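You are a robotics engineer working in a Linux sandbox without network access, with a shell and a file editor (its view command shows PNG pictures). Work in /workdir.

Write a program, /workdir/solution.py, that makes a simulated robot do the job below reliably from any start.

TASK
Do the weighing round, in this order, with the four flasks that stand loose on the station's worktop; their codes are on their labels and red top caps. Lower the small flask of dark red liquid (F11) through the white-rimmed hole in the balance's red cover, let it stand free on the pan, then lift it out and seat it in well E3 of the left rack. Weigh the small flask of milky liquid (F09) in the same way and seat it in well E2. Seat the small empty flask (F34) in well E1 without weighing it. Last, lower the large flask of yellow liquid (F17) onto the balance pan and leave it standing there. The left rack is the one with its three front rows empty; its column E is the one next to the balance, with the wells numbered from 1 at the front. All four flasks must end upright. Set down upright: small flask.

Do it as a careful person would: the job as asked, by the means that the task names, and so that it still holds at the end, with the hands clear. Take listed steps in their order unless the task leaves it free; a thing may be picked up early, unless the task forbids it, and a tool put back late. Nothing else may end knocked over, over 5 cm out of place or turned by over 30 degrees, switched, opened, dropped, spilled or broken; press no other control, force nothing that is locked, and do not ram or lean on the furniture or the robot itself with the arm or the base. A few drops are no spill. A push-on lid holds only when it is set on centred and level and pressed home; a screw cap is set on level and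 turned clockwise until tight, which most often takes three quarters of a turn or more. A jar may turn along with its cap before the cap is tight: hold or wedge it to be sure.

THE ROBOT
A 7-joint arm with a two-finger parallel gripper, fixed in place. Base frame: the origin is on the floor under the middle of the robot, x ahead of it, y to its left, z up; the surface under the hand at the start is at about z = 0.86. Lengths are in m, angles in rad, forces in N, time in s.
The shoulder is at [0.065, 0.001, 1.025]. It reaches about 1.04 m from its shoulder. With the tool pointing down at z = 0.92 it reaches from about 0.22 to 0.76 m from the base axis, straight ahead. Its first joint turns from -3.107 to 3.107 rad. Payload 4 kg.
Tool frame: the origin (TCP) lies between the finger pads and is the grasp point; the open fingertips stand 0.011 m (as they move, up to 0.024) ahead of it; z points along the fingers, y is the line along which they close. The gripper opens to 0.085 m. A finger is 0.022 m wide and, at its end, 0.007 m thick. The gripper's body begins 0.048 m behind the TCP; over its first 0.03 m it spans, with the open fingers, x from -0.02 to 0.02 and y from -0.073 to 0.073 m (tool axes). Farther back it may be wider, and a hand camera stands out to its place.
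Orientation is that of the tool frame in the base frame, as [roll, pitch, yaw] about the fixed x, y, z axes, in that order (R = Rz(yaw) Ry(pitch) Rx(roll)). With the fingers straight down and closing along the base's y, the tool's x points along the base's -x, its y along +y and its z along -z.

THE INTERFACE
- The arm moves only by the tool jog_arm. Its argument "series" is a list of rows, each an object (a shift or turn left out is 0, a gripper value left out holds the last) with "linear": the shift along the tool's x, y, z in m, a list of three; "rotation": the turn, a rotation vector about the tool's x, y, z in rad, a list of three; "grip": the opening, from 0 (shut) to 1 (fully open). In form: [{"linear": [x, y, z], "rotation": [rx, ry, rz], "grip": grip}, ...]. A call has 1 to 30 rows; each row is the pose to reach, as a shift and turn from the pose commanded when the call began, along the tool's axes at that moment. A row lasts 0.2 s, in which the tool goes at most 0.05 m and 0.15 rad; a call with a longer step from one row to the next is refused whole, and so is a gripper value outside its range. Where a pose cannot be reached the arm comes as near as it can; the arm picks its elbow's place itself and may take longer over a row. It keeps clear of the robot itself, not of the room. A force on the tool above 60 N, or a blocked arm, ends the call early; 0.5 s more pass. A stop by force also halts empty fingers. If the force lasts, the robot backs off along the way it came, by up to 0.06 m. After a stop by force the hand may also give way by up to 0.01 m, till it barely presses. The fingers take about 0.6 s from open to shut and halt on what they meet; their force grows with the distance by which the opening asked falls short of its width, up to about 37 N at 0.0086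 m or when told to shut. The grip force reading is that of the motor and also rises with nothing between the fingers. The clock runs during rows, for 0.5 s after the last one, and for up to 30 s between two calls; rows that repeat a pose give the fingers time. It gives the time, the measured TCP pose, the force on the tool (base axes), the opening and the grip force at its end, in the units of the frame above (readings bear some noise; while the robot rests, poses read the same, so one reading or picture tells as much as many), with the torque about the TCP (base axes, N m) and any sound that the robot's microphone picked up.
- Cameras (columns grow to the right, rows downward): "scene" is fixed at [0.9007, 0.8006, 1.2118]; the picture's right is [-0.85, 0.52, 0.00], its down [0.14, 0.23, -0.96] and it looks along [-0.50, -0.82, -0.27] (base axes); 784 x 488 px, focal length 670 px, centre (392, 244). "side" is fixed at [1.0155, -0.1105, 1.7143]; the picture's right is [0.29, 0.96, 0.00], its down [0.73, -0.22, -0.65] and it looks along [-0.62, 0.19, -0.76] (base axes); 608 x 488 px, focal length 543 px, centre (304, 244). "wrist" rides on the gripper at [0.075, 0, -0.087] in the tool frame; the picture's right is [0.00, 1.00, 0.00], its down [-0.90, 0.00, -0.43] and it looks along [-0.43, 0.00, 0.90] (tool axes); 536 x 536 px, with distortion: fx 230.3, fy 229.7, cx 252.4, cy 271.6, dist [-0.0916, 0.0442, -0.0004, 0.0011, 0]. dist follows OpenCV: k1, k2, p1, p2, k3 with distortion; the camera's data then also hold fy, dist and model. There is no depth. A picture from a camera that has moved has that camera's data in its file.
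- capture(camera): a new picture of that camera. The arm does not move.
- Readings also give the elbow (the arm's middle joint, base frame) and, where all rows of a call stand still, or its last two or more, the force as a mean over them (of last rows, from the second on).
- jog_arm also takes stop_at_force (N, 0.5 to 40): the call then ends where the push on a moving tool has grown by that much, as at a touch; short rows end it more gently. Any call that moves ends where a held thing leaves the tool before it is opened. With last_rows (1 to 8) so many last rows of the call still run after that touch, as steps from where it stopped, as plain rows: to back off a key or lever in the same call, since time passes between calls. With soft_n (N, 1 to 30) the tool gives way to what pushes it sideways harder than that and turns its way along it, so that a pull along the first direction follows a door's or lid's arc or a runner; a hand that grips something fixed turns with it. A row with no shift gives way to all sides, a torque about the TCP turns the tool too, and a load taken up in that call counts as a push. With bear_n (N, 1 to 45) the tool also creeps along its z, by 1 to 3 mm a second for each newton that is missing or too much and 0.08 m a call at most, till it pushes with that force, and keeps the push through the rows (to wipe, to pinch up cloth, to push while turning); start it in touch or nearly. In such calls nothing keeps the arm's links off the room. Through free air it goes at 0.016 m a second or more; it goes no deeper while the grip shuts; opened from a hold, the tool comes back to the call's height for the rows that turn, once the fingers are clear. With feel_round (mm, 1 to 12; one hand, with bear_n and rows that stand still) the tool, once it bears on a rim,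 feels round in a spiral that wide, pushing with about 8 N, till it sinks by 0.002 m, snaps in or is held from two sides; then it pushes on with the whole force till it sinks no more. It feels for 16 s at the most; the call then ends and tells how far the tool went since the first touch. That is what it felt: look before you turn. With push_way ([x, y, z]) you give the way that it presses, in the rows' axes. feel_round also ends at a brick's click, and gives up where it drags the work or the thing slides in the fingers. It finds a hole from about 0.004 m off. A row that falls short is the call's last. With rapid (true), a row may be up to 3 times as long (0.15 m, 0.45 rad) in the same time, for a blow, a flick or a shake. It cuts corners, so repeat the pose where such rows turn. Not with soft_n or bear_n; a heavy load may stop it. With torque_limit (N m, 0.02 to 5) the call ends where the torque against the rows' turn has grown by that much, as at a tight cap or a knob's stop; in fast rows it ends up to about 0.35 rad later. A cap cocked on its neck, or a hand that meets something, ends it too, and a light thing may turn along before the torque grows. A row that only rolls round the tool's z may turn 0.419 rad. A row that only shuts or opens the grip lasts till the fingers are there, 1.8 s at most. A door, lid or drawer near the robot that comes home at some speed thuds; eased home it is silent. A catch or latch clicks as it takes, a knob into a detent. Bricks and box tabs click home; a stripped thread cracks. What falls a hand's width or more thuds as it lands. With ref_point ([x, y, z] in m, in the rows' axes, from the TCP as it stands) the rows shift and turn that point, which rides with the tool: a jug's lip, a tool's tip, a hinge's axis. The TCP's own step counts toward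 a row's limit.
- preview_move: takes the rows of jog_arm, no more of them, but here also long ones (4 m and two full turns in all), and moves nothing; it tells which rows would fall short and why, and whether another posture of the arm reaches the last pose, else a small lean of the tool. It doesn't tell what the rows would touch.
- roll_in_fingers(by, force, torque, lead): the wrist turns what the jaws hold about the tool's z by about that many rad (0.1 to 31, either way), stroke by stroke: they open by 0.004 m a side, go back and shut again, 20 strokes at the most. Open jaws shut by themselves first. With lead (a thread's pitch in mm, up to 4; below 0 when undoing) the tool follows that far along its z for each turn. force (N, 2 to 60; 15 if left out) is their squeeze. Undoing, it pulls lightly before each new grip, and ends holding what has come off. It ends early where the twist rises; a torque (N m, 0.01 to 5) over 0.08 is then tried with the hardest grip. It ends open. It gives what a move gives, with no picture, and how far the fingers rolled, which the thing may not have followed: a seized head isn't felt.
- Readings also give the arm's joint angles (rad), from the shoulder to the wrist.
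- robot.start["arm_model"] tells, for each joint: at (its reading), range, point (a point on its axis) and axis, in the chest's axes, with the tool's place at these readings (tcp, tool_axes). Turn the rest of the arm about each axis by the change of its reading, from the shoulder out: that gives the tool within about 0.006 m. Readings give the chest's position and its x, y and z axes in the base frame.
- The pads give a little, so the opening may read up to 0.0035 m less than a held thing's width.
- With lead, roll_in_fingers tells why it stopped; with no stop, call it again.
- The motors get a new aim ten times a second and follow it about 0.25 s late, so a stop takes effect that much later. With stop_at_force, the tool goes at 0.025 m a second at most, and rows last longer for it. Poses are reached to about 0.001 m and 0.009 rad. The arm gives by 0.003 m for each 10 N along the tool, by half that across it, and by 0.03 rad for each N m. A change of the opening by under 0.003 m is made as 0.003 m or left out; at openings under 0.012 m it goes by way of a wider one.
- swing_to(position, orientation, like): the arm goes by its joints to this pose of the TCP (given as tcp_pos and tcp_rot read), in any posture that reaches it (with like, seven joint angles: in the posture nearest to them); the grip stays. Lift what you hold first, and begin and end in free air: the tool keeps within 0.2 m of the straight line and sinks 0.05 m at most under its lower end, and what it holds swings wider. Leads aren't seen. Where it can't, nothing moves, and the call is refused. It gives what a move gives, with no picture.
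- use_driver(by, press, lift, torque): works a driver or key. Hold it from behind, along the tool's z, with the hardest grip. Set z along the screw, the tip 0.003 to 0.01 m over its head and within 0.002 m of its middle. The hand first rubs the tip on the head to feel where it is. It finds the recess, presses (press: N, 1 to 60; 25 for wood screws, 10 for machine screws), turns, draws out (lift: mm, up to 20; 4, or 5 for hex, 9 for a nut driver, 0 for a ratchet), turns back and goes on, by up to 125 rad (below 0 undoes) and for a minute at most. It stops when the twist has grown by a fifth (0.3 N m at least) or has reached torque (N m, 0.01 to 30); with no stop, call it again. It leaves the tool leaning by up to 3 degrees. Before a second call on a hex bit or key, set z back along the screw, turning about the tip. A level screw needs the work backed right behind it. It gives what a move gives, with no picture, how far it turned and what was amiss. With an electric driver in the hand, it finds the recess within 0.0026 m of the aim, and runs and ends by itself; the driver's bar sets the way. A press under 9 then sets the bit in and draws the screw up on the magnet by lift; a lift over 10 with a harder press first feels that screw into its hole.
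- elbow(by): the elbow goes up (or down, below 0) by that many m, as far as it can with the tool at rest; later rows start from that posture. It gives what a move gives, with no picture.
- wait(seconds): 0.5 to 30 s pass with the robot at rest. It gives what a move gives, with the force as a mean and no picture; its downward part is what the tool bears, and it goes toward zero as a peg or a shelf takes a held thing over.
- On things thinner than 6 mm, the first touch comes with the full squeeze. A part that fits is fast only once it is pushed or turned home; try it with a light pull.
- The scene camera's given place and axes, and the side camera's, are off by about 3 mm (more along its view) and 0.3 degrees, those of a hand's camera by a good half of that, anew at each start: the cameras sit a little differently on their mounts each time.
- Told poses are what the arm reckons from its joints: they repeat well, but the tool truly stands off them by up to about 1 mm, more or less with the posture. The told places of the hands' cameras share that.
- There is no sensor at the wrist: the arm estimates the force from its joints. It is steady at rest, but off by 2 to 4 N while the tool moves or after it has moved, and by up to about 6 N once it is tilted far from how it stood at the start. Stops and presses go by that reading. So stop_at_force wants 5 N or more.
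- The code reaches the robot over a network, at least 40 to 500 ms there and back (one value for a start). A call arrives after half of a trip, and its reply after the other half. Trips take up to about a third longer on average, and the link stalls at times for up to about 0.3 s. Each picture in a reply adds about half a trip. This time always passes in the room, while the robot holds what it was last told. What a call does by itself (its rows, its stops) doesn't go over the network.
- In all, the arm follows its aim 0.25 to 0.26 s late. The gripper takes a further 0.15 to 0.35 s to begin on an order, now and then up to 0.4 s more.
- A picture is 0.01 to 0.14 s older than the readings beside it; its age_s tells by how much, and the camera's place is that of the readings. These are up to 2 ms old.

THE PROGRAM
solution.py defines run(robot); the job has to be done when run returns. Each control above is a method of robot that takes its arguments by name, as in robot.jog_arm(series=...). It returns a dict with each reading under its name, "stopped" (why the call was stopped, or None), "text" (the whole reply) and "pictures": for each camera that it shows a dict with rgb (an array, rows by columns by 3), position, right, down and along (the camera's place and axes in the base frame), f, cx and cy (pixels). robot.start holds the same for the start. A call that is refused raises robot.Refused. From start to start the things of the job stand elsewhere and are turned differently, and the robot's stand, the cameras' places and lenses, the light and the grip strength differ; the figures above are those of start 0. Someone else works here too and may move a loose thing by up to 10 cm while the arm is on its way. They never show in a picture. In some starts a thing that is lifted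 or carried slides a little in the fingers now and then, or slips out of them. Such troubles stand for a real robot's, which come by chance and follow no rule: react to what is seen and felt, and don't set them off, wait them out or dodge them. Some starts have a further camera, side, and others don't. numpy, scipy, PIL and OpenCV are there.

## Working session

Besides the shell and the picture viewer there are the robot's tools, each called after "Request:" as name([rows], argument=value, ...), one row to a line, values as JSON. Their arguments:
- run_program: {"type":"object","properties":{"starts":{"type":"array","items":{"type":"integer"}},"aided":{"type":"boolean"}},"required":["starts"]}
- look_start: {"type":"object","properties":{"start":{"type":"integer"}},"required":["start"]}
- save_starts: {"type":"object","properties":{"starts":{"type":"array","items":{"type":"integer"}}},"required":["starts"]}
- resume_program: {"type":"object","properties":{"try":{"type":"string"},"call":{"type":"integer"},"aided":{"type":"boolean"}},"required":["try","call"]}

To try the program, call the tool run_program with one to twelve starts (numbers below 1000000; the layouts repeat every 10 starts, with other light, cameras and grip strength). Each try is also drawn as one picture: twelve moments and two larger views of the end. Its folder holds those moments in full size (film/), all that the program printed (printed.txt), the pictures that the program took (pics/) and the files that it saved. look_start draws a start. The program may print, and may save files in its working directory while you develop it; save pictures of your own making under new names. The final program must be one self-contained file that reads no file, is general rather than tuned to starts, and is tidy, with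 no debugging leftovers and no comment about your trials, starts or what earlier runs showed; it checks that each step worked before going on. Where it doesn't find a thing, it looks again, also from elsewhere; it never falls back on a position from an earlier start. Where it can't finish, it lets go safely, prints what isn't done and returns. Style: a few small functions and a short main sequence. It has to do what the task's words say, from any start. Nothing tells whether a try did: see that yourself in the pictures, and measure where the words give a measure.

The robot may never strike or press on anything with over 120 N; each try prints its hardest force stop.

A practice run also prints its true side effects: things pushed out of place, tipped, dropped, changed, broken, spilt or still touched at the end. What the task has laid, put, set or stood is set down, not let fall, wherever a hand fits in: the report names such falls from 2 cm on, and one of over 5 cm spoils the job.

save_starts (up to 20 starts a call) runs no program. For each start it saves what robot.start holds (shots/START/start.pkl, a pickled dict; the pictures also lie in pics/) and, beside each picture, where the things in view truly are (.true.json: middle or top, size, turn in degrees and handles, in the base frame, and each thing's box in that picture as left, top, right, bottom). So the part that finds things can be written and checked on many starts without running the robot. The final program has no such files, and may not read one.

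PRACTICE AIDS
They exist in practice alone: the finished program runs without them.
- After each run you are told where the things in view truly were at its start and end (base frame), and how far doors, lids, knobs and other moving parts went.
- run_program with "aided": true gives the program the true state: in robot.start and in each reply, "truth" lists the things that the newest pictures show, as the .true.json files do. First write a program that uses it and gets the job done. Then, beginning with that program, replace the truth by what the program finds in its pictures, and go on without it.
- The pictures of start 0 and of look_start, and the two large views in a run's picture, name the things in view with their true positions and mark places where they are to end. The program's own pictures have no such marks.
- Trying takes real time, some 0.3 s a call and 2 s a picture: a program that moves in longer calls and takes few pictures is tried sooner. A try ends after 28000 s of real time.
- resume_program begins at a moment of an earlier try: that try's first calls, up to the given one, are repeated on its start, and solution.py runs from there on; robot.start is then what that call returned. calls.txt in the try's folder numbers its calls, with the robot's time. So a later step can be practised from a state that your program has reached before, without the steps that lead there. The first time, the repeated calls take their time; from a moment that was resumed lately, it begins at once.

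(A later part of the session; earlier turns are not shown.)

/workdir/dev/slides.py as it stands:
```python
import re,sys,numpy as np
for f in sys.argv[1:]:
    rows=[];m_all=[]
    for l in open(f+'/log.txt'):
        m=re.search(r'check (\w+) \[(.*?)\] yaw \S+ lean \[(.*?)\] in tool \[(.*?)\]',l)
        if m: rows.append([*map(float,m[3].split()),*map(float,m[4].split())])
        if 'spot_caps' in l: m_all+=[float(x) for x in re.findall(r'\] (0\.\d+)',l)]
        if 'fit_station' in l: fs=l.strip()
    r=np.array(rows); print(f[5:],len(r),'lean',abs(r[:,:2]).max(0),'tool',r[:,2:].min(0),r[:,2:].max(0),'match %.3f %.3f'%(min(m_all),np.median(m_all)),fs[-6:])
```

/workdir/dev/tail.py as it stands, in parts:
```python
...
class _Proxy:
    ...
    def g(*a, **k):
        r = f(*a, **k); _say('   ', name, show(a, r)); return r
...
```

Request:
run_program(starts=[30,31,32,33,34,35,36,37,38,39])

```text
start 30: the program ran to its end; ended at 295 s after 110 calls; force stops 0; side effects: none; picture: runs/006_start30/film.png
truly, at the start (base frame, m): small fermentation flask middle [0.42, 0.046, 0.939], turned -177.0 degrees; small fermentation flask middle [0.383, -0.17, 0.939], turned 137.0 degrees; small fermentation flask middle [0.439, 0.289, 0.939], turned 161.0 degrees; large fermentation flask middle [0.31, 0.194, 0.939], turned 97.0 degrees; vent cap middle [0.435, 0.279, 1.076], turned 161.0 degrees; vent cap middle [0.299, 0.193, 1.082], turned 97.0 degrees; airlock middle [0.435, 0.279, 1.041], turned 161.0 degrees; airlock middle [0.299, 0.193, 1.044], turned 97.0 degrees; vent cap middle [0.421, 0.035, 1.077], turned -177.0 degrees; airlock middle [0.421, 0.035, 1.041], turned -177.0 degrees; balance power key middle [0.583, 0.069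, 0.928], slid to -0.0 (shut 0.0, open 0.002); vent cap middle [0.375, -0.178, 1.082], turned 137.0 degrees; airlock middle [0.375, -0.178, 1.044], turned 137.0 degrees
truly, at the end (base frame, m): small fermentation flask middle [0.779, 0.289, 0.972], turned 123.0 degrees; left rack well E3 top [0.77, 0.282, 0.893], turned -90.0 degrees; small fermentation flask middle [0.692, 0.287, 0.972], turned 112.0 degrees; small fermentation flask middle [0.602, 0.277, 0.972], turned 61.0 degrees; large fermentation flask middle [0.753, -0.021, 1.04], turned 22.0 degrees; vent cap middle [0.749, -0.011, 1.183], turned 22.0 degrees; airlock middle [0.749, -0.011, 1.145], turned 22.0 degrees; vent cap middle [0.592, -0.368, 1.104], turned 132.0 degrees; airlock middle [0.592, -0.368, 1.067], turned 132.0 degrees; balance test key middle [0.583, -0.091, 0.928], slid to -0.0 (shut 0.0, open 0.002); balance log key middle [0.58, -0.12, 0.916], slid to -0.0 (shut 0.0, open 0.002); balance power key middle [0.583, 0.069, 0.928], slid to -0.0 (shut 0.0, open 0.002)
truly, parts that move: balance power key slides from 0 (shut) to 2 (open) mm: -0 at the start, -0 to -0 on the way, -0 at the end; balance test key slides from 0 (shut) to 2 (open) mm: -0 at the start, -0 to -0 on the way, -0 at the end; balance tare key slides from 0 (shut) to 2 (open) mm: -0 at the start, -0 to -0 on the way, -0 at the end; balance log key slides from 0 (shut) to 2 (open) mm: -0 at the start, -0 to -0 on the way, -0 at the end
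wall 10:19:19 1897

start 31: the program ran to its end; ended at 258 s after 124 calls; force stops 0; side effects: none; picture: runs/006_start31/film.png
truly, at the start (base frame, m): small fermentation flask middle [0.421, 0.037, 0.939], turned -23.0 degrees; balance pan top [0.7, -0.01, 0.961], turned -90.0 degrees; left rack well E3 top [0.72, 0.282, 0.893], turned -90.0 degrees; small fermentation flask middle [0.365, -0.199, 0.939], turned 140.0 degrees; small fermentation flask middle [0.26, 0.331, 0.939], turned -134.0 degrees; large fermentation flask middle [0.269, 0.2, 0.939], turned -136.0 degrees; vent cap middle [0.425, 0.047, 1.077], turned -23.0 degrees; airlock middle [0.425, 0.047, 1.041], turned -23.0 degrees; vent cap middle [0.277, 0.192, 1.082], turned -136.0 degrees; airlock middle [0.277, 0.192, 1.044], turned -136.0 degrees; vent cap middle [0.268, 0.323, 1.076], turned -134.0 degrees; vent cap middle [0.358, -0.207, 1.082], turned 140.0 degrees; airlock middle [0.268, 0.323, 1.041], turned -134.0 degrees; balance power key middle [0.533, 0.069, 0.928], slid to -0.0 (shut 0.0, open 0.002); airlock middle [0.358, -0.207, 1.044], turned 140.0 degrees; balance tare key middle [0.53, 0.1, 0.916], slid to -0.0 (shut 0.0, open 0.002)
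truly, at the end (base frame, m): small fermentation flask middle [0.708, 0.28, 0.972], turned -87.0 degrees; balance pan top [0.7, -0.01, 0.961], turned -90.0 degrees; left rack well E3 top [0.72, 0.282, 0.893], turned -90.0 degrees; small fermentation flask middle [0.639, 0.29, 0.972], turned 126.0 degrees; small fermentation flask middle [0.554, 0.277, 0.972], turned 71.0 degrees; large fermentation flask middle [0.706, 0.0, 1.04], turned 145.0 degrees; vent cap middle [0.699, -0.009, 1.183], turned 145.0 degrees; airlock middle [0.699, -0.009, 1.145], turned 145.0 degrees; vent cap middle [0.542, -0.368, 1.104], turned 132.0 degrees; airlock middle [0.542, -0.368, 1.067], turned 132.0 degrees; balance test key middle [0.533, -0.091, 0.928], slid to -0.0 (shut 0.0, open 0.002); balance log key middle [0.53, -0.12, 0.916], slid to -0.0 (shut 0.0, open 0.002); vent cap middle [0.542, -0.457, 1.103], turned 130.0 degrees; balance power key middle [0.533, 0.069, 0.928], slid to -0.0 (shut 0.0, open 0.002); vent cap middle [0.543, 0.281, 1.109], turned 71.0 degrees
truly, parts that move: balance power key slides from 0 (shut) to 2 (open) mm: -0 at the start, -0 to -0 on the way, -0 at the end; balance tare key slides from 0 (shut) to 2 (open) mm: -0 at the start, -0 to -0 on the way, -0 at the end; balance test key slides from 0 (shut) to 2 (open) mm: -0 at the start, -0 to -0 on the way, -0 at the end; balance log key slides from 0 (shut) to 2 (open) mm: -0 at the start, -0 to -0 on the way, -0 at the end
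wall 10:20:02 1730

start 32: the program ran to its end; ended at 241 s after 105 calls; force stops 0; side effects: none; picture: runs/006_start32/film.png
truly, at the start (base frame, m): small fermentation flask middle [0.391, 0.042, 0.939], turned 141.0 degrees; small fermentation flask middle [0.478, -0.192, 0.939], turned -73.0 degrees; small fermentation flask middle [0.432, 0.297, 0.939], turned -160.0 degrees; large fermentation flask middle [0.461, 0.169, 0.939], turned -141.0 degrees; vent cap middle [0.436, 0.287, 1.076], turned -160.0 degrees; airlock middle [0.436, 0.287, 1.041], turned -160.0 degrees; vent cap middle [0.468, 0.16, 1.082], turned -141.0 degrees; airlock middle [0.468, 0.16, 1.044], turned -141.0 degrees; vent cap middle [0.384, 0.033, 1.077], turned 141.0 degrees; airlock middle [0.384, 0.033, 1.041], turned 141.0 degrees
truly, at the end (base frame, m): small fermentation flask middle [0.832, 0.282, 0.972], turned 86.0 degrees; left rack well E3 top [0.82, 0.282, 0.893], turned -90.0 degrees; small fermentation flask middle [0.722, 0.275, 0.972], turned -57.0 degrees; left rack well E2 top [0.731, 0.282, 0.893], turned -90.0 degrees; small fermentation flask middle [0.64, 0.292, 0.972], turned -165.0 degrees; large fermentation flask middle [0.799, 0.0, 1.04], turned -177.0 degrees; vent cap middle [0.8, -0.011, 1.183], turned -177.0 degrees; vent cap middle [0.642, -0.368, 1.104], turned 132.0 degrees; airlock middle [0.8, -0.011, 1.145], turned -177.0 degrees; balance test key middle [0.633, -0.091, 0.928], slid to -0.0 (shut 0.0, open 0.002); airlock middle [0.642, -0.368, 1.067], turned 132.0 degrees; balance log key middle [0.63, -0.12, 0.916], slid to -0.0 (shut 0.0, open 0.002)
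truly, parts that move: balance power key slides from 0 (shut) to 2 (open) mm: -0 at the start, -0 to -0 on the way, -0 at the end; balance test key slides from 0 (shut) to 2 (open) mm: -0 at the start, -0 to -0 on the way, -0 at the end; balance tare key slides from 0 (shut) to 2 (open) mm: -0 at the start, -0 to -0 on the way, -0 at the end; balance log key slides from 0 (shut) to 2 (open) mm: -0 at the start, -0 to -0 on the way, -0 at the end
wall 10:20:42 1542

start 33: the program ran to its end; ended at 251 s after 108 calls; force stops 0; side effects: none; picture: runs/006_start33/film.png
truly, at the start (base frame, m): small fermentation flask middle [0.307, 0.054, 0.939], turned -36.0 degrees; small fermentation flask middle [0.466, -0.126, 0.939], turned 111.0 degrees; small fermentation flask middle [0.401, 0.293, 0.939], turned 157.0 degrees; left rack well E1 top [0.592, 0.282, 0.893], turned -90.0 degrees; large fermentation flask middle [0.435, 0.177, 0.939], turned -62.0 degrees; vent cap middle [0.313, 0.063, 1.077], turned -36.0 degrees; vent cap middle [0.445, 0.182, 1.082], turned -62.0 degrees; airlock middle [0.313, 0.063, 1.041], turned -36.0 degrees; airlock middle [0.445, 0.182, 1.044], turned -62.0 degrees; vent cap middle [0.396, 0.283, 1.076], turned 157.0 degrees; airlock middle [0.396, 0.283, 1.041], turned 157.0 degrees; vent cap middle [0.456, -0.13, 1.082], turned 111.0 degrees; airlock middle [0.456, -0.13, 1.044], turned 111.0 degrees; balance power key middle [0.583, 0.069, 0.928], slid to -0.0 (shut 0.0, open 0.002); balance tare key middle [0.58, 0.1, 0.916], slid to -0.0 (shut 0.0, open 0.002); balance test key middle [0.583, -0.091, 0.928], slid to -0.0 (shut 0.0, open 0.002)
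truly, at the end (base frame, m): small fermentation flask middle [0.759, 0.289, 0.972], turned -121.0 degrees; left rack well E3 top [0.77, 0.282, 0.893], turned -90.0 degrees; small fermentation flask middle [0.69, 0.278, 0.972], turned 61.0 degrees; left rack well E2 top [0.681, 0.282, 0.893], turned -90.0 degrees; small fermentation flask middle [0.592, 0.292, 0.972], turned -173.0 degrees; left rack well E1 top [0.592, 0.282, 0.893], turned -90.0 degrees; large fermentation flask middle [0.738, -0.014, 1.04], turned -72.0 degrees; vent cap middle [0.593, 0.281, 1.109], turned -173.0 degrees; airlock middle [0.593, 0.281, 1.074], turned -173.0 degrees; vent cap middle [0.748, -0.011, 1.183], turned -72.0 degrees; airlock middle [0.748, -0.011, 1.145], turned -72.0 degrees; vent cap middle [0.68, 0.283, 1.115], turned 61.0 degrees; airlock middle [0.68, 0.283, 1.077], turned 61.0 degrees; balance power key middle [0.583, 0.069, 0.928], slid to -0.0 (shut 0.0, open 0.002); balance tare key middle [0.58, 0.1, 0.916], slid to -0.0 (shut 0.0, open 0.002); balance test key middle [0.583, -0.091, 0.928], slid to -0.0 (shut 0.0, open 0.002)
truly, parts that move: balance power key slides from 0 (shut) to 2 (open) mm: -0 at the start, -0 to -0 on the way, -0 at the end; balance tare key slides from 0 (shut) to 2 (open) mm: -0 at the start, -0 to -0 on the way, -0 at the end; balance test key slides from 0 (shut) to 2 (open) mm: -0 at the start, -0 to -0 on the way, -0 at the end; balance log key slides from 0 (shut) to 2 (open) mm: -0 at the start, -0 to -0 on the way, -0 at the end
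wall 10:19:22 1689

start 34: the program ran to its end; ended at 278 s after 107 calls; force stops 0; side effects: none; picture: runs/006_start34/film.png
truly, at the start (base frame, m): small fermentation flask middle [0.203, -0.174, 0.939], turned -176.0 degrees; balance pan top [0.488, -0.502, 0.961], turned -135.0 degrees; left rack well E3 top [0.709, -0.31, 0.893], turned -135.0 degrees; small fermentation flask middle [0.092, -0.393, 0.939], turned 5.0 degrees; small fermentation flask middle [0.493, -0.05, 0.939], turned -20.0 degrees; large fermentation flask middle [0.411, -0.125, 0.939], turned 33.0 degrees; vent cap middle [0.496, -0.04, 1.076], turned -20.0 degrees; vent cap middle [0.405, -0.115, 1.082], turned 33.0 degrees; airlock middle [0.496, -0.04, 1.041], turned -20.0 degrees; airlock middle [0.405, -0.115, 1.044], turned 33.0 degrees; vent cap middle [0.204, -0.185, 1.077], turned -176.0 degrees; airlock middle [0.204, -0.185, 1.041], turned -176.0 degrees; balance tare key middle [0.445, -0.304, 0.916], slid to -0.0 (shut 0.0, open 0.002); balance power key middle [0.426, -0.328, 0.928], slid to -0.0 (shut 0.0, open 0.002)
truly, at the end (base frame, m): small fermentation flask middle [0.698, -0.306, 0.972], turned -111.0 degrees; balance pan top [0.488, -0.502, 0.961], turned -135.0 degrees; left rack well E3 top [0.709, -0.31, 0.893], turned -135.0 degrees; small fermentation flask middle [0.658, -0.246, 0.972], turned 90.0 degrees; small fermentation flask middle [0.583, -0.195, 0.972], turned 5.0 degrees; large fermentation flask middle [0.493, -0.512, 1.04], turned 28.0 degrees; vent cap middle [0.582, -0.184, 1.109], turned 5.0 degrees; airlock middle [0.582, -0.184, 1.074], turned 5.0 degrees; vent cap middle [0.488, -0.503, 1.183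], turned 28.0 degrees; vent cap middle [0.647, -0.246, 1.115], turned 90.0 degrees; airlock middle [0.488, -0.503, 1.145], turned 28.0 degrees; airlock middle [0.647, -0.246, 1.077], turned 90.0 degrees; balance power key middle [0.426, -0.328, 0.928], slid to -0.0 (shut 0.0, open 0.002); balance tare key middle [0.445, -0.304, 0.916], slid to -0.0 (shut 0.0, open 0.002); vent cap middle [0.708, -0.31, 1.11], turned -111.0 degrees; airlock middle [0.708, -0.31, 1.074], turned -111.0 degrees
truly, parts that move: balance tare key slides from 0 (shut) to 2 (open) mm: -0 at the start, -0 to -0 on the way, -0 at the end; balance power key slides from 0 (shut) to 2 (open) mm: -0 at the start, -0 to -0 on the way, -0 at the end; balance test key slides from 0 (shut) to 2 (open) mm: -0 at the start, -0 to -0 on the way, -0 at the end; balance log key slides from 0 (shut) to 2 (open) mm: -0 at the start, -0 to -0 on the way, -0 at the end
wall 10:20:41 1829

start 35: the program ran to its end; ended at 289 s after 126 calls; force stops 0; side effects: none; picture: runs/006_start35/film.png
truly, at the start (base frame, m): small fermentation flask middle [0.489, -0.088, 0.939], turned -84.0 degrees; balance pan top [0.8, -0.01, 0.961], turned -90.0 degrees; left rack well E3 top [0.82, 0.282, 0.893], turned -90.0 degrees; small fermentation flask middle [0.383, -0.206, 0.939], turned 179.0 degrees; left rack well E2 top [0.731, 0.282, 0.893], turned -90.0 degrees; small fermentation flask middle [0.449, 0.285, 0.939], turned 83.0 degrees; left rack well E1 top [0.642, 0.282, 0.893], turned -90.0 degrees; large fermentation flask middle [0.379, 0.116, 0.939], turned -39.0 degrees; vent cap middle [0.386, 0.125, 1.082], turned -39.0 degrees; airlock middle [0.386, 0.125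, 1.044], turned -39.0 degrees; vent cap middle [0.5, -0.087, 1.077], turned -84.0 degrees; airlock middle [0.5, -0.087, 1.041], turned -84.0 degrees; vent cap middle [0.383, -0.217, 1.082], turned 179.0 degrees; vent cap middle [0.438, 0.287, 1.076], turned 83.0 degrees; airlock middle [0.383, -0.217, 1.044], turned 179.0 degrees; airlock middle [0.438, 0.287, 1.041], turned 83.0 degrees
truly, at the end (base frame, m): small fermentation flask middle [0.812, 0.273, 0.972], turned -43.0 degrees; balance pan top [0.8, -0.01, 0.961], turned -90.0 degrees; left rack well E3 top [0.82, 0.282, 0.893], turned -90.0 degrees; small fermentation flask middle [0.733, 0.296, 0.972], turned 174.0 degrees; left rack well E2 top [0.731, 0.282, 0.893], turned -90.0 degrees; small fermentation flask middle [0.653, 0.276, 0.972], turned 68.0 degrees; left rack well E1 top [0.642, 0.282, 0.893], turned -90.0 degrees; large fermentation flask middle [0.789, -0.01, 1.04], turned -89.0 degrees; vent cap middle [0.8, -0.01, 1.183], turned -89.0 degrees; vent cap middle [0.642, -0.368, 1.104], turned 132.0 degrees; airlock middle [0.8, -0.01, 1.145], turned -89.0 degrees; balance test key middle [0.633, -0.091, 0.928], slid to -0.0 (shut 0.0, open 0.002); airlock middle [0.642, -0.368, 1.067], turned 132.0 degrees
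truly, parts that move: balance tare key slides from 0 (shut) to 2 (open) mm: -0 at the start, -0 to -0 on the way, -0 at the end; balance power key slides from 0 (shut) to 2 (open) mm: -0 at the start, -0 to -0 on the way, -0 at the end; balance test key slides from 0 (shut) to 2 (open) mm: -0 at the start, -0 to -0 on the way, -0 at the end; balance log key slides from 0 (shut) to 2 (open) mm: -0 at the start, -0 to -0 on the way, -0 at the end
wall 10:19:21 1821

start 36: the program ran to its end; ended at 281 s after 113 calls; force stops 0; side effects: none; picture: runs/006_start36/film.png
truly, at the start (base frame, m): small fermentation flask middle [0.276, -0.069, 0.939], turned -39.0 degrees; small fermentation flask middle [0.373, -0.135, 0.939], turned -2.0 degrees; left rack well E2 top [0.631, 0.282, 0.893], turned -90.0 degrees; small fermentation flask middle [0.432, 0.353, 0.939], turned 124.0 degrees; left rack well E1 top [0.542, 0.282, 0.893], turned -90.0 degrees; large fermentation flask middle [0.296, 0.177, 0.939], turned 37.0 degrees; vent cap middle [0.373, -0.124, 1.082], turned -2.0 degrees; vent cap middle [0.283, -0.06, 1.077], turned -39.0 degrees; airlock middle [0.373, -0.124, 1.044], turned -2.0 degrees; airlock middle [0.283, -0.06, 1.041], turned -39.0 degrees; vent cap middle [0.289, 0.186, 1.082], turned 37.0 degrees; balance test key middle [0.533, -0.091, 0.928], slid to -0.0 (shut 0.0, open 0.002); balance log key middle [0.53, -0.12, 0.916], slid to -0.0 (shut 0.0, open 0.002); airlock middle [0.289, 0.186, 1.044], turned 37.0 degrees; balance power key middle [0.533, 0.069, 0.928], slid to -0.0 (shut 0.0, open 0.002); balance tare key middle [0.53, 0.1, 0.916], slid to -0.0 (shut 0.0, open 0.002)
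truly, at the end (base frame, m): small fermentation flask middle [0.727, 0.273, 0.972], turned 37.0 degrees; small fermentation flask middle [0.624, 0.274, 0.972], turned -37.0 degrees; left rack well E2 top [0.631, 0.282, 0.893], turned -90.0 degrees; small fermentation flask middle [0.553, 0.286, 0.972], turned 109.0 degrees; left rack well E1 top [0.542, 0.282, 0.893], turned -90.0 degrees; large fermentation flask middle [0.693, -0.018, 1.04], turned -38.0 degrees; vent cap middle [0.7, -0.009, 1.183], turned -38.0 degrees; airlock middle [0.7, -0.009, 1.145], turned -38.0 degrees; vent cap middle [0.542, -0.368, 1.104], turned 132.0 degrees; airlock middle [0.542, -0.368, 1.067], turned 132.0 degrees; balance test key middle [0.533, -0.091, 0.928], slid to -0.0 (shut 0.0, open 0.002); balance log key middle [0.53, -0.12, 0.916], slid to -0.0 (shut 0.0, open 0.002); vent cap middle [0.542, -0.457, 1.103], turned 130.0 degrees; balance power key middle [0.533, 0.069, 0.928], slid to -0.0 (shut 0.0, open 0.002)
truly, parts that move: balance test key slides from 0 (shut) to 2 (open) mm: -0 at the start, -0 to -0 on the way, -0 at the end; balance log key slides from 0 (shut) to 2 (open) mm: -0 at the start, -0 to -0 on the way, -0 at the end; balance power key slides from 0 (shut) to 2 (open) mm: -0 at the start, -0 to -0 on the way, -0 at the end; balance tare key slides from 0 (shut) to 2 (open) mm: -0 at the start, -0 to -0 on the way, -0 at the end
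wall 10:20:01 1785

start 37: the program ran to its end; ended at 261 s after 105 calls; force stops 0; side effects: none; picture: runs/006_start37/film.png
truly, at the start (base frame, m): small fermentation flask middle [0.463, 0.098, 0.939], turned 157.0 degrees; balance pan top [0.75, 0.04, 0.961], turned -90.0 degrees; left rack well E3 top [0.77, 0.332, 0.893], turned -90.0 degrees; small fermentation flask middle [0.463, -0.203, 0.939], turned 20.0 degrees; left rack well E2 top [0.681, 0.332, 0.893], turned -90.0 degrees; small fermentation flask middle [0.361, 0.389, 0.939], turned -131.0 degrees; left rack well E1 top [0.592, 0.332, 0.893], turned -90.0 degrees; large fermentation flask middle [0.362, 0.233, 0.939], turned -81.0 degrees; vent cap middle [0.373, 0.235, 1.082], turned -81.0 degrees; airlock middle [0.373, 0.235, 1.044], turned -81.0 degrees; vent cap middle [0.459, 0.088, 1.077], turned 157.0 degrees; airlock middle [0.459, 0.088, 1.041], turned 157.0 degrees; vent cap middle [0.369, 0.382, 1.076], turned -131.0 degrees; airlock middle [0.369, 0.382, 1.041], turned -131.0 degrees; balance power key middle [0.583, 0.119, 0.928], slid to -0.0 (shut 0.0, open 0.002); balance tare key middle [0.58, 0.15, 0.916], slid to -0.0 (shut 0.0, open 0.002)
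truly, at the end (base frame, m): small fermentation flask middle [0.781, 0.332, 0.972], turned 98.0 degrees; balance pan top [0.75, 0.04, 0.961], turned -90.0 degrees; left rack well E3 top [0.77, 0.332, 0.893], turned -90.0 degrees; small fermentation flask middle [0.689, 0.328, 0.972], turned 65.0 degrees; left rack well E2 top [0.681, 0.332, 0.893], turned -90.0 degrees; small fermentation flask middle [0.588, 0.342, 0.972], turned -156.0 degrees; left rack well E1 top [0.592, 0.332, 0.893], turned -90.0 degrees; large fermentation flask middle [0.742, 0.048, 1.04], turned -136.0 degrees; vent cap middle [0.592, -0.318, 1.104], turned 132.0 degrees; vent cap middle [0.75, 0.04, 1.183], turned -136.0 degrees; airlock middle [0.75, 0.04, 1.145], turned -136.0 degrees; airlock middle [0.592, -0.318, 1.067], turned 132.0 degrees; balance test key middle [0.583, -0.041, 0.928], slid to -0.0 (shut 0.0, open 0.002); balance log key middle [0.58, -0.07, 0.916], slid to -0.0 (shut 0.0, open 0.002); vent cap middle [0.592, -0.407, 1.103], turned 130.0 degrees
truly, parts that move: balance power key slides from 0 (shut) to 2 (open) mm: -0 at the start, -0 to -0 on the way, -0 at the end; balance tare key slides from 0 (shut) to 2 (open) mm: -0 at the start, -0 to -0 on the way, -0 at the end; balance test key slides from 0 (shut) to 2 (open) mm: -0 at the start, -0 to -0 on the way, -0 at the end; balance log key slides from 0 (shut) to 2 (open) mm: -0 at the start, -0 to -0 on the way, -0 at the end
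wall 10:19:22 1667

start 38: the program ran to its end; ended at 285 s after 113 calls; force stops 0; side effects: none; picture: runs/006_start38/film.png
truly, at the start (base frame, m): small fermentation flask middle [0.313, -0.145, 0.939], turned -151.0 degrees; balance pan top [0.75, -0.06, 0.961], turned -90.0 degrees; left rack well E3 top [0.77, 0.232, 0.893], turned -90.0 degrees; small fermentation flask middle [0.485, -0.277, 0.939], turned 146.0 degrees; left rack well E2 top [0.681, 0.232, 0.893], turned -90.0 degrees; small fermentation flask middle [0.376, 0.223, 0.939], turned 162.0 degrees; left rack well E1 top [0.592, 0.232, 0.893], turned -90.0 degrees; large fermentation flask middle [0.364, 0.107, 0.939], turned -116.0 degrees; vent cap middle [0.373, 0.212, 1.076], turned 162.0 degrees; vent cap middle [0.374, 0.102, 1.082], turned -116.0 degrees; airlock middle [0.373, 0.212, 1.041], turned 162.0 degrees; airlock middle [0.374, 0.102, 1.044], turned -116.0 degrees; balance tare key middle [0.58, 0.05, 0.916], slid to -0.0 (shut 0.0, open 0.002); balance power key middle [0.583, 0.019, 0.928], slid to -0.0 (shut 0.0, open 0.002); vent cap middle [0.319, -0.155, 1.077], turned -151.0 degrees; airlock middle [0.319, -0.155, 1.041], turned -151.0 degrees
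truly, at the end (base frame, m): small fermentation flask middle [0.771, 0.242, 0.972], turned 169.0 degrees; balance pan top [0.75, -0.06, 0.961], turned -90.0 degrees; left rack well E3 top [0.77, 0.232, 0.893], turned -90.0 degrees; small fermentation flask middle [0.687, 0.24, 0.972], turned 146.0 degrees; left rack well E2 top [0.681, 0.232, 0.893], turned -90.0 degrees; small fermentation flask middle [0.591, 0.241, 0.972], turned -167.0 degrees; left rack well E1 top [0.592, 0.232, 0.893], turned -90.0 degrees; large fermentation flask middle [0.748, -0.049, 1.04], turned -171.0 degrees; vent cap middle [0.75, -0.06, 1.183], turned -171.0 degrees; airlock middle [0.75, -0.06, 1.145], turned -171.0 degrees; vent cap middle [0.592, -0.418, 1.104], turned 132.0 degrees; balance test key middle [0.583, -0.141, 0.928], slid to -0.0 (shut 0.0, open 0.002); balance log key middle [0.58, -0.17, 0.916], slid to -0.0 (shut 0.0, open 0.002); airlock middle [0.592, -0.418, 1.067], turned 132.0 degrees; vent cap middle [0.594, 0.23, 1.109], turned -167.0 degrees; balance power key middle [0.583, 0.019, 0.928], slid to -0.0 (shut 0.0, open 0.002)
truly, parts that move: balance tare key slides from 0 (shut) to 2 (open) mm: -0 at the start, -0 to -0 on the way, -0 at the end; balance power key slides from 0 (shut) to 2 (open) mm: -0 at the start, -0 to -0 on the way, -0 at the end; balance test key slides from 0 (shut) to 2 (open) mm: -0 at the start, -0 to -0 on the way, -0 at the end; balance log key slides from 0 (shut) to 2 (open) mm: -0 at the start, -0 to -0 on the way, -0 at the end
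wall 10:20:06 1864

start 39: the program ran to its end; ended at 291 s after 123 calls; force stops 0; side effects: none; picture: runs/006_start39/film.png
truly, at the start (base frame, m): small fermentation flask middle [0.463, -0.001, 0.939], turned -4.0 degrees; balance pan top [0.75, 0.04, 0.961], turned -90.0 degrees; left rack well E3 top [0.77, 0.332, 0.893], turned -90.0 degrees; small fermentation flask middle [0.432, -0.155, 0.939], turned 159.0 degrees; left rack well E2 top [0.681, 0.332, 0.893], turned -90.0 degrees; small fermentation flask middle [0.38, 0.4, 0.939], turned 142.0 degrees; left rack well E1 top [0.592, 0.332, 0.893], turned -90.0 degrees; large fermentation flask middle [0.314, 0.216, 0.939], turned 96.0 degrees; vent cap middle [0.464, 0.01, 1.077], turned -4.0 degrees; airlock middle [0.464, 0.01, 1.041], turned -4.0 degrees; vent cap middle [0.303, 0.215, 1.082], turned 96.0 degrees; airlock middle [0.303, 0.215, 1.044], turned 96.0 degrees; vent cap middle [0.428, -0.165, 1.082], turned 159.0 degrees; airlock middle [0.428, -0.165, 1.044], turned 159.0 degrees; balance power key middle [0.583, 0.119, 0.928], slid to -0.0 (shut 0.0, open 0.002); vent cap middle [0.373, 0.391, 1.076], turned 142.0 degrees
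truly, at the end (base frame, m): small fermentation flask middle [0.761, 0.324, 0.972], turned -49.0 degrees; balance pan top [0.75, 0.04, 0.961], turned -90.0 degrees; left rack well E3 top [0.77, 0.332, 0.893], turned -90.0 degrees; small fermentation flask middle [0.672, 0.339, 0.972], turned -130.0 degrees; left rack well E2 top [0.681, 0.332, 0.893], turned -90.0 degrees; small fermentation flask middle [0.602, 0.331, 0.972], turned 88.0 degrees; left rack well E1 top [0.592, 0.332, 0.893], turned -90.0 degrees; large fermentation flask middle [0.755, 0.03, 1.04], turned 26.0 degrees; vent cap middle [0.592, -0.318, 1.104], turned 132.0 degrees; vent cap middle [0.75, 0.04, 1.183], turned 26.0 degrees; airlock middle [0.75, 0.04, 1.145], turned 26.0 degrees; airlock middle [0.592, -0.318, 1.067], turned 132.0 degrees; balance test key middle [0.583, -0.041, 0.928], slid to -0.0 (shut 0.0, open 0.002); balance log key middle [0.58, -0.07, 0.916], slid to -0.0 (shut 0.0, open 0.002); vent cap middle [0.592, -0.407, 1.103], turned 130.0 degrees
truly, parts that move: balance power key slides from 0 (shut) to 2 (open) mm: -0 at the start, -0 to -0 on the way, -0 at the end; balance test key slides from 0 (shut) to 2 (open) mm: -0 at the start, -0 to -0 on the way, -0 at the end; balance tare key slides from 0 (shut) to 2 (open) mm: -0 at the start, -0 to -0 on the way, -0 at the end; balance log key slides from 0 (shut) to 2 (open) mm: -0 at the start, -0 to -0 on the way, -0 at the end
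wall 10:20:02 1933
```

```bash
cd /workdir && mkdir -p keep && cp clean.py keep/v1_clean.py && cp -r src keep/src_v1 && python3 dev/slides.py runs/006_*; cat > dev/odd.sh <<'E'
for d in "$@"; do echo "== $d"; grep -h "out of reach\|elbow w\|stopped\|take False\|see_below None\|sound\|heard" $d/log.txt | grep -v "in row 1[67]: the force" | sed "s/out of reach, approached as far as the arm can/OOR/; s/F \[[^]]*\] gap//; s/; the commanded pose now.*//" | cut -c1-260; done
E
bash dev/odd.sh runs/006_*
```

```text
006_start30 12 lean [0.3 0.3] tool [ 64.4   0.5 -47.5] [ 70.2   1.6 -43.6] match 0.964 0.991  0.78)
006_start31 16 lean [0.5 0.7] tool [ 64.9  -2.4 -48.6] [ 70.   -1.2 -44.2] match 0.965 0.988  0.74)
006_start32 12 lean [0.3 0.6] tool [ 63.   -0.7 -47.8] [ 68.4   0.3 -44.2] match 0.957 0.986  0.71)
006_start33 13 lean [0.4 0.5] tool [ 63.8  -0.8 -48. ] [ 68.9   0.6 -43.8] match 0.965 0.990  0.74)
006_start34 13 lean [0.8 0.4] tool [ 64.1  -1.5 -47. ] [ 69.8  -0.7 -44.3] match 0.958 0.989  0.72)
006_start35 14 lean [0.6 0.5] tool [ 64.4  -2.5 -48.7] [ 69.3  -0.8 -45. ] match 0.962 0.990  0.81)
006_start36 13 lean [0.4 0.4] tool [ 63.1  -1.4 -47.1] [ 69.   -0.5 -44.1] match 0.964 0.988  0.65)
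006_start37 12 lean [0.4 0.6] tool [ 62.6  -0.  -48.2] [ 69.3   1.  -44.6] match 0.961 0.988  0.67)
006_start38 15 lean [0.8 0.7] tool [ 64.1  -0.9 -48.9] [ 69.2   0.1 -44.1] match 0.955 0.986  0.82)
006_start39 14 lean [0.4 0.7] tool [ 64.4  -2.5 -48. ] [ 68.7  -1.6 -44.2] match 0.950 0.985 , 0.8)
== runs/006_start30
== runs/006_start31
== runs/006_start32
== runs/006_start33
#66 elbow w58 0 t 157.6 [0.6817, 0.2818, 1.1372]  0.0435 20.0 q [ 1.   0.6  0.4  1.1  0.7  1.1 -1.4] el [0.2  0.21 1.36]  
== runs/006_start34
== runs/006_start35
== runs/006_start36
== runs/006_start37
== runs/006_start38
== runs/006_start39
```

```bash
cd /workdir && cat > dev/moves.py <<'E'
import re,sys,numpy as np
for f in sys.argv[1:]:
    seen={}
    for l in open(f+'/log.txt'):
        if 'spot_caps' in l:
            for c,p in re.findall(r'(F\d\d) \[(.*?)\]',l):
                p=np.array(p.split(),float)
                if p[2]<1.11: seen.setdefault(c,[]).append(p[:2])
    print(f[5:],{c:(np.round(v[0],3).tolist(),round(float(np.linalg.norm(np.array(v)-v[-1],axis=1).max()),3)) for c,v in sorted(seen.items())})
E
python3 dev/moves.py runs/006_*; grep -v "spot_caps\|best_head" runs/006_start35/log.txt | sed -n '14,62p' | sed "s/ q \[.*//; s/ w[0-9]* / /; s/ F \[.*//" | cut -c1-110
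```

```text
006_start30 {'F09': ([0.374, -0.179], 0.001), 'F11': ([0.42, 0.034], 0.004), 'F17': ([0.298, 0.192], 0.003), 'F34': ([0.435, 0.277], 0.003)}
006_start31 {'F09': ([0.358, -0.207], 0.01), 'F11': ([0.423, 0.044], 0.004), 'F17': ([0.274, 0.192], 0.001), 'F34': ([0.264, 0.324], 0.004)}
006_start32 {'F09': ([0.488, -0.189], 0.006), 'F11': ([0.384, 0.034], 0.0), 'F17': ([0.469, 0.157], 0.006), 'F34': ([0.437, 0.277], 0.011)}
006_start33 {'F09': ([0.456, -0.131], 0.002), 'F11': ([0.313, 0.064], 0.001), 'F17': ([0.446, 0.182], 0.001), 'F34': ([0.399, 0.276], 0.007)}
006_start34 {'F09': ([0.099, -0.377], 0.009), 'F11': ([0.208, -0.186], 0.003), 'F17': ([0.406, -0.115], 0.002), 'F34': ([0.496, -0.044], 0.005)}
006_start35 {'F09': ([0.383, -0.217], 0.002), 'F11': ([0.501, -0.084], 0.004), 'F17': ([0.384, 0.124], 0.004), 'F34': ([0.437, 0.282], 0.005)}
006_start36 {'F09': ([0.374, -0.124], 0.002), 'F11': ([0.285, -0.06], 0.001), 'F17': ([0.289, 0.185], 0.001), 'F34': ([0.423, 0.345], 0.002)}
006_start37 {'F09': ([0.457, -0.193], 0.007), 'F11': ([0.459, 0.088], 0.002), 'F17': ([0.373, 0.235], 0.002), 'F34': ([0.369, 0.381], 0.006)}
006_start38 {'F09': ([0.48, -0.285], 0.004), 'F11': ([0.319, -0.153], 0.001), 'F17': ([0.374, 0.105], 0.002), 'F34': ([0.372, 0.217], 0.005)}
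006_start39 {'F09': ([0.428, -0.165], 0.002), 'F11': ([0.463, 0.008], 0.005), 'F17': ([0.301, 0.213], 0.002), 'F34': ([0.372, 0.391], 0.001)}
#12 jog_arm 15 t 36.1 [0.4199, -0.0681, 1.3129]
#13 capture [ 0.4593 -0.0764  1.4197] []
#14 jog_arm 8 t 41.1 [0.4058, 0.1271, 1.3107]
#15 capture [0.4432 0.1397 1.4176] []
#16 swing_to 0 t 49.6 [0.4987, -0.0857, 1.1795]
#17 jog_arm 4 t 51.1 [0.499, -0.0865, 1.1404]
#18 capture [ 0.4982 -0.0886  1.2549] []
    see_below F11 [ 0.4994 -0.0879  0.86  ] yaw -85 lean [0. 0.]
#19 jog_arm 3 t 53.1 [0.5021, -0.088, 1.1261]
#20 jog_arm 12 t 58.5 [0.499, -0.0873, 1.0086]
#21 capture [ 0.4929 -0.06    1.1189] []
#22 jog_arm 1 t 59.9 [0.5008, -0.0883, 1.0102]
#23 capture [ 0.4956 -0.0615  1.1211] []
#24 jog_arm 2 t 62.6 [0.5016, -0.0874, 1.0106]
    take True
#25 jog_arm 25 t 68.4 [0.7984, -0.0085, 1.2052]
#26 capture [0.7727 0.0025 1.3161] []
    check F11 [ 0.796  -0.0088  1.0548] yaw -29 lean [0.4 0.3] in tool [ 64.8  -2.2 -45.7]
#27 jog_arm 17 t 74.7 [0.7999, -0.011, 1.1104]
#28 capture [ 0.7732 -0.0003  1.2213] []
    check F11 [ 0.799  -0.0104  0.9602] yaw -29 lean [-0.2  0. ] in tool [ 64.8  -2.1 -45.7]
#29 jog_arm 2 t 76.7 [0.7999, -0.0109, 1.1094]
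#30 jog_arm 5 t 78.6 [0.8002, -0.0105, 1.241]
#31 capture [0.7735 0.0002 1.3518] []
    see_below F11 [ 0.7999 -0.0118  0.961 ] yaw -30 lean [0. 0.]
    bring ======== done F11 pan
#32 wait 0 t 80.9 [0.8001, -0.0104, 1.241]
#33 jog_arm 8 t 83.4 [0.7996, -0.012, 1.2417]
#34 capture [ 0.8001 -0.0127  1.3548] []
    see_below F11 [ 0.7998 -0.0115  0.961 ] yaw -30 lean [0. 0.]
#35 jog_arm 3 t 85.7 [0.8016, -0.0099, 1.2279]
#36 jog_arm 12 t 91.2 [0.7997, -0.0115, 1.1097]
#37 capture [ 0.7706 -0.0171  1.2207] []
#38 jog_arm 1 t 92.6 [0.802, -0.0093, 1.1109]
#39 capture [ 0.7733 -0.0144  1.2218] []
#40 jog_arm 2 t 95.3 [0.8015, -0.009, 1.1113]
    take True
#41 jog_arm 17 t 99.5 [0.8183, 0.2833, 1.1371]
#42 capture [0.7892 0.2852 1.2473] []
    check F11 [0.8144 0.2823 0.9863] yaw -45 lean [0.5 0.4] in tool [ 64.5  -2.1 -45.6]
#43 jog_arm 17 t 105.8 [0.8201, 0.2817, 1.0428]
#44 capture [0.7906 0.2829 1.1535] []
    check F11 [0.8172 0.2825 0.8926] yaw -45 lean [ 0.1 -0.1] in tool [ 64.5  -2.1 -45.6]
#45 jog_arm 2 t 108.0 [0.8201, 0.2819, 1.0414]
#46 jog_arm 5 t 109.9 [0.8205, 0.281, 1.1731]
#47 capture [0.791  0.2822 1.2839] []
    see_below F11 [0.8184 0.2812 0.893 ] yaw -45 lean [0. 0.]
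    bring ======== done F11 E3
#48 jog_arm 27 t 116.8 [0.3612, -0.2028, 1.3112]
```

```bash
cd /workdir && cat > dev/hang.py <<'E'
import re,sys,numpy as np
for f in sys.argv[1:]:
    out=[];g=[];land=[]
    for l in open(f+'/log.txt'):
        m=re.match(r'#\d+ \w+ w\d+ (\d+) t [\d.]+ (\[.*?\]) F (\[.*?\]) gap ([\d.]+) ([\d.]+)',l)
        if m:
            tcp=eval(m[2]); gap=float(m[4]); gf=float(m[5])
            if gap<.06: g.append(gf)
            if gap<.06 and int(m[1]) in (16,17,18) and tcp[2]<1.12: land.append(round(eval(m[3])[2]-Fz,1))
            Fz=eval(m[3])[2]
        m=re.search(r'check (\w+) \[(.*?)\]',l)
        if m: out.append(round((tcp[2]-float(m[2].split()[2]))*1000,1))
    print(f[5:],'hang',min(out),max(out),'grip',min(g),max(g),'landing dF',land)
E
python3 dev/hang.py runs/005_* runs/006_*
```

```text
005_start20 hang 149.0 150.8 grip 41.1 42.4 landing dF [4.6, 1.9, 3.8, 4.1]
005_start21 hang 148.8 150.2 grip 35.0 35.9 landing dF [2.6, 3.9, 1.4, 5.4, 3.9, 4.4]
005_start22 hang 148.1 149.7 grip 24.2 25.2 landing dF [4.5, 3.3, 2.0, 2.6, 4.3, 4.3]
005_start23 hang 148.0 149.8 grip 43.0 44.2 landing dF [5.0, 2.1, 5.0, 3.8, 3.5, 3.5]
005_start24 hang 148.6 150.8 grip 25.2 26.3 landing dF [3.2, 2.1, 1.5, 5.0, 3.1, 3.2]
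005_start25 hang 148.4 149.6 grip 34.1 35.3 landing dF [4.7, 5.1, 4.4, 3.5, 5.2, 1.7]
005_start26 hang 148.3 150.4 grip 30.0 31.2 landing dF [3.8, 4.9, 4.2, 2.2, 4.9, 2.9]
005_start27 hang 148.5 150.5 grip 37.2 38.0 landing dF [1.3, 2.3, 4.2, 3.2, 5.3, 2.1]
005_start28 hang 148.5 149.9 grip 35.8 37.2 landing dF [2.4, 3.8, 4.0, 5.3, 4.9, 5.5]
005_start29 hang 148.6 150.8 grip 22.8 24.1 landing dF [3.5, 4.6, 2.7, 4.5, 4.7, 5.2]
006_start30 hang 148.5 150.0 grip 28.1 29.4 landing dF [3.1, 2.8, 1.3, 3.8, 3.1, 1.9]
006_start31 hang 149.4 151.5 grip 28.0 28.9 landing dF [3.3, 0.0, 1.6, 3.4, 5.2, 4.3]
006_start32 hang 148.3 150.0 grip 19.9 21.2 landing dF [1.7, 5.1, 4.0, 0.0, 5.1, 6.1]
006_start33 hang 148.0 149.5 grip 19.1 20.1 landing dF [5.0, 4.9, 2.1, 4.6, 3.9, 5.4]
006_start34 hang 147.9 150.3 grip 24.1 25.1 landing dF [5.0, 1.5, 3.2, 5.9, 3.7, 4.2]
006_start35 hang 150.0 151.1 grip 24.1 25.1 landing dF [3.4, 0.2, 1.6, 2.3, 4.5, 0.4]
006_start36 hang 148.3 150.2 grip 42.5 44.2 landing dF [2.4, 3.2, 2.3, 5.5, 5.0, 2.2]
006_start37 hang 148.6 149.8 grip 31.0 31.9 landing dF [3.4, 4.5, 5.1, 3.3, 2.8, 2.6]
006_start38 hang 147.4 149.6 grip 23.3 24.2 landing dF [5.0, 5.1, 4.0, 5.5, 4.3, 4.3]
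006_start39 hang 149.1 151.8 grip 43.8 44.9 landing dF [4.0, 3.4, 5.2, 2.4, 3.8, 4.6]
```

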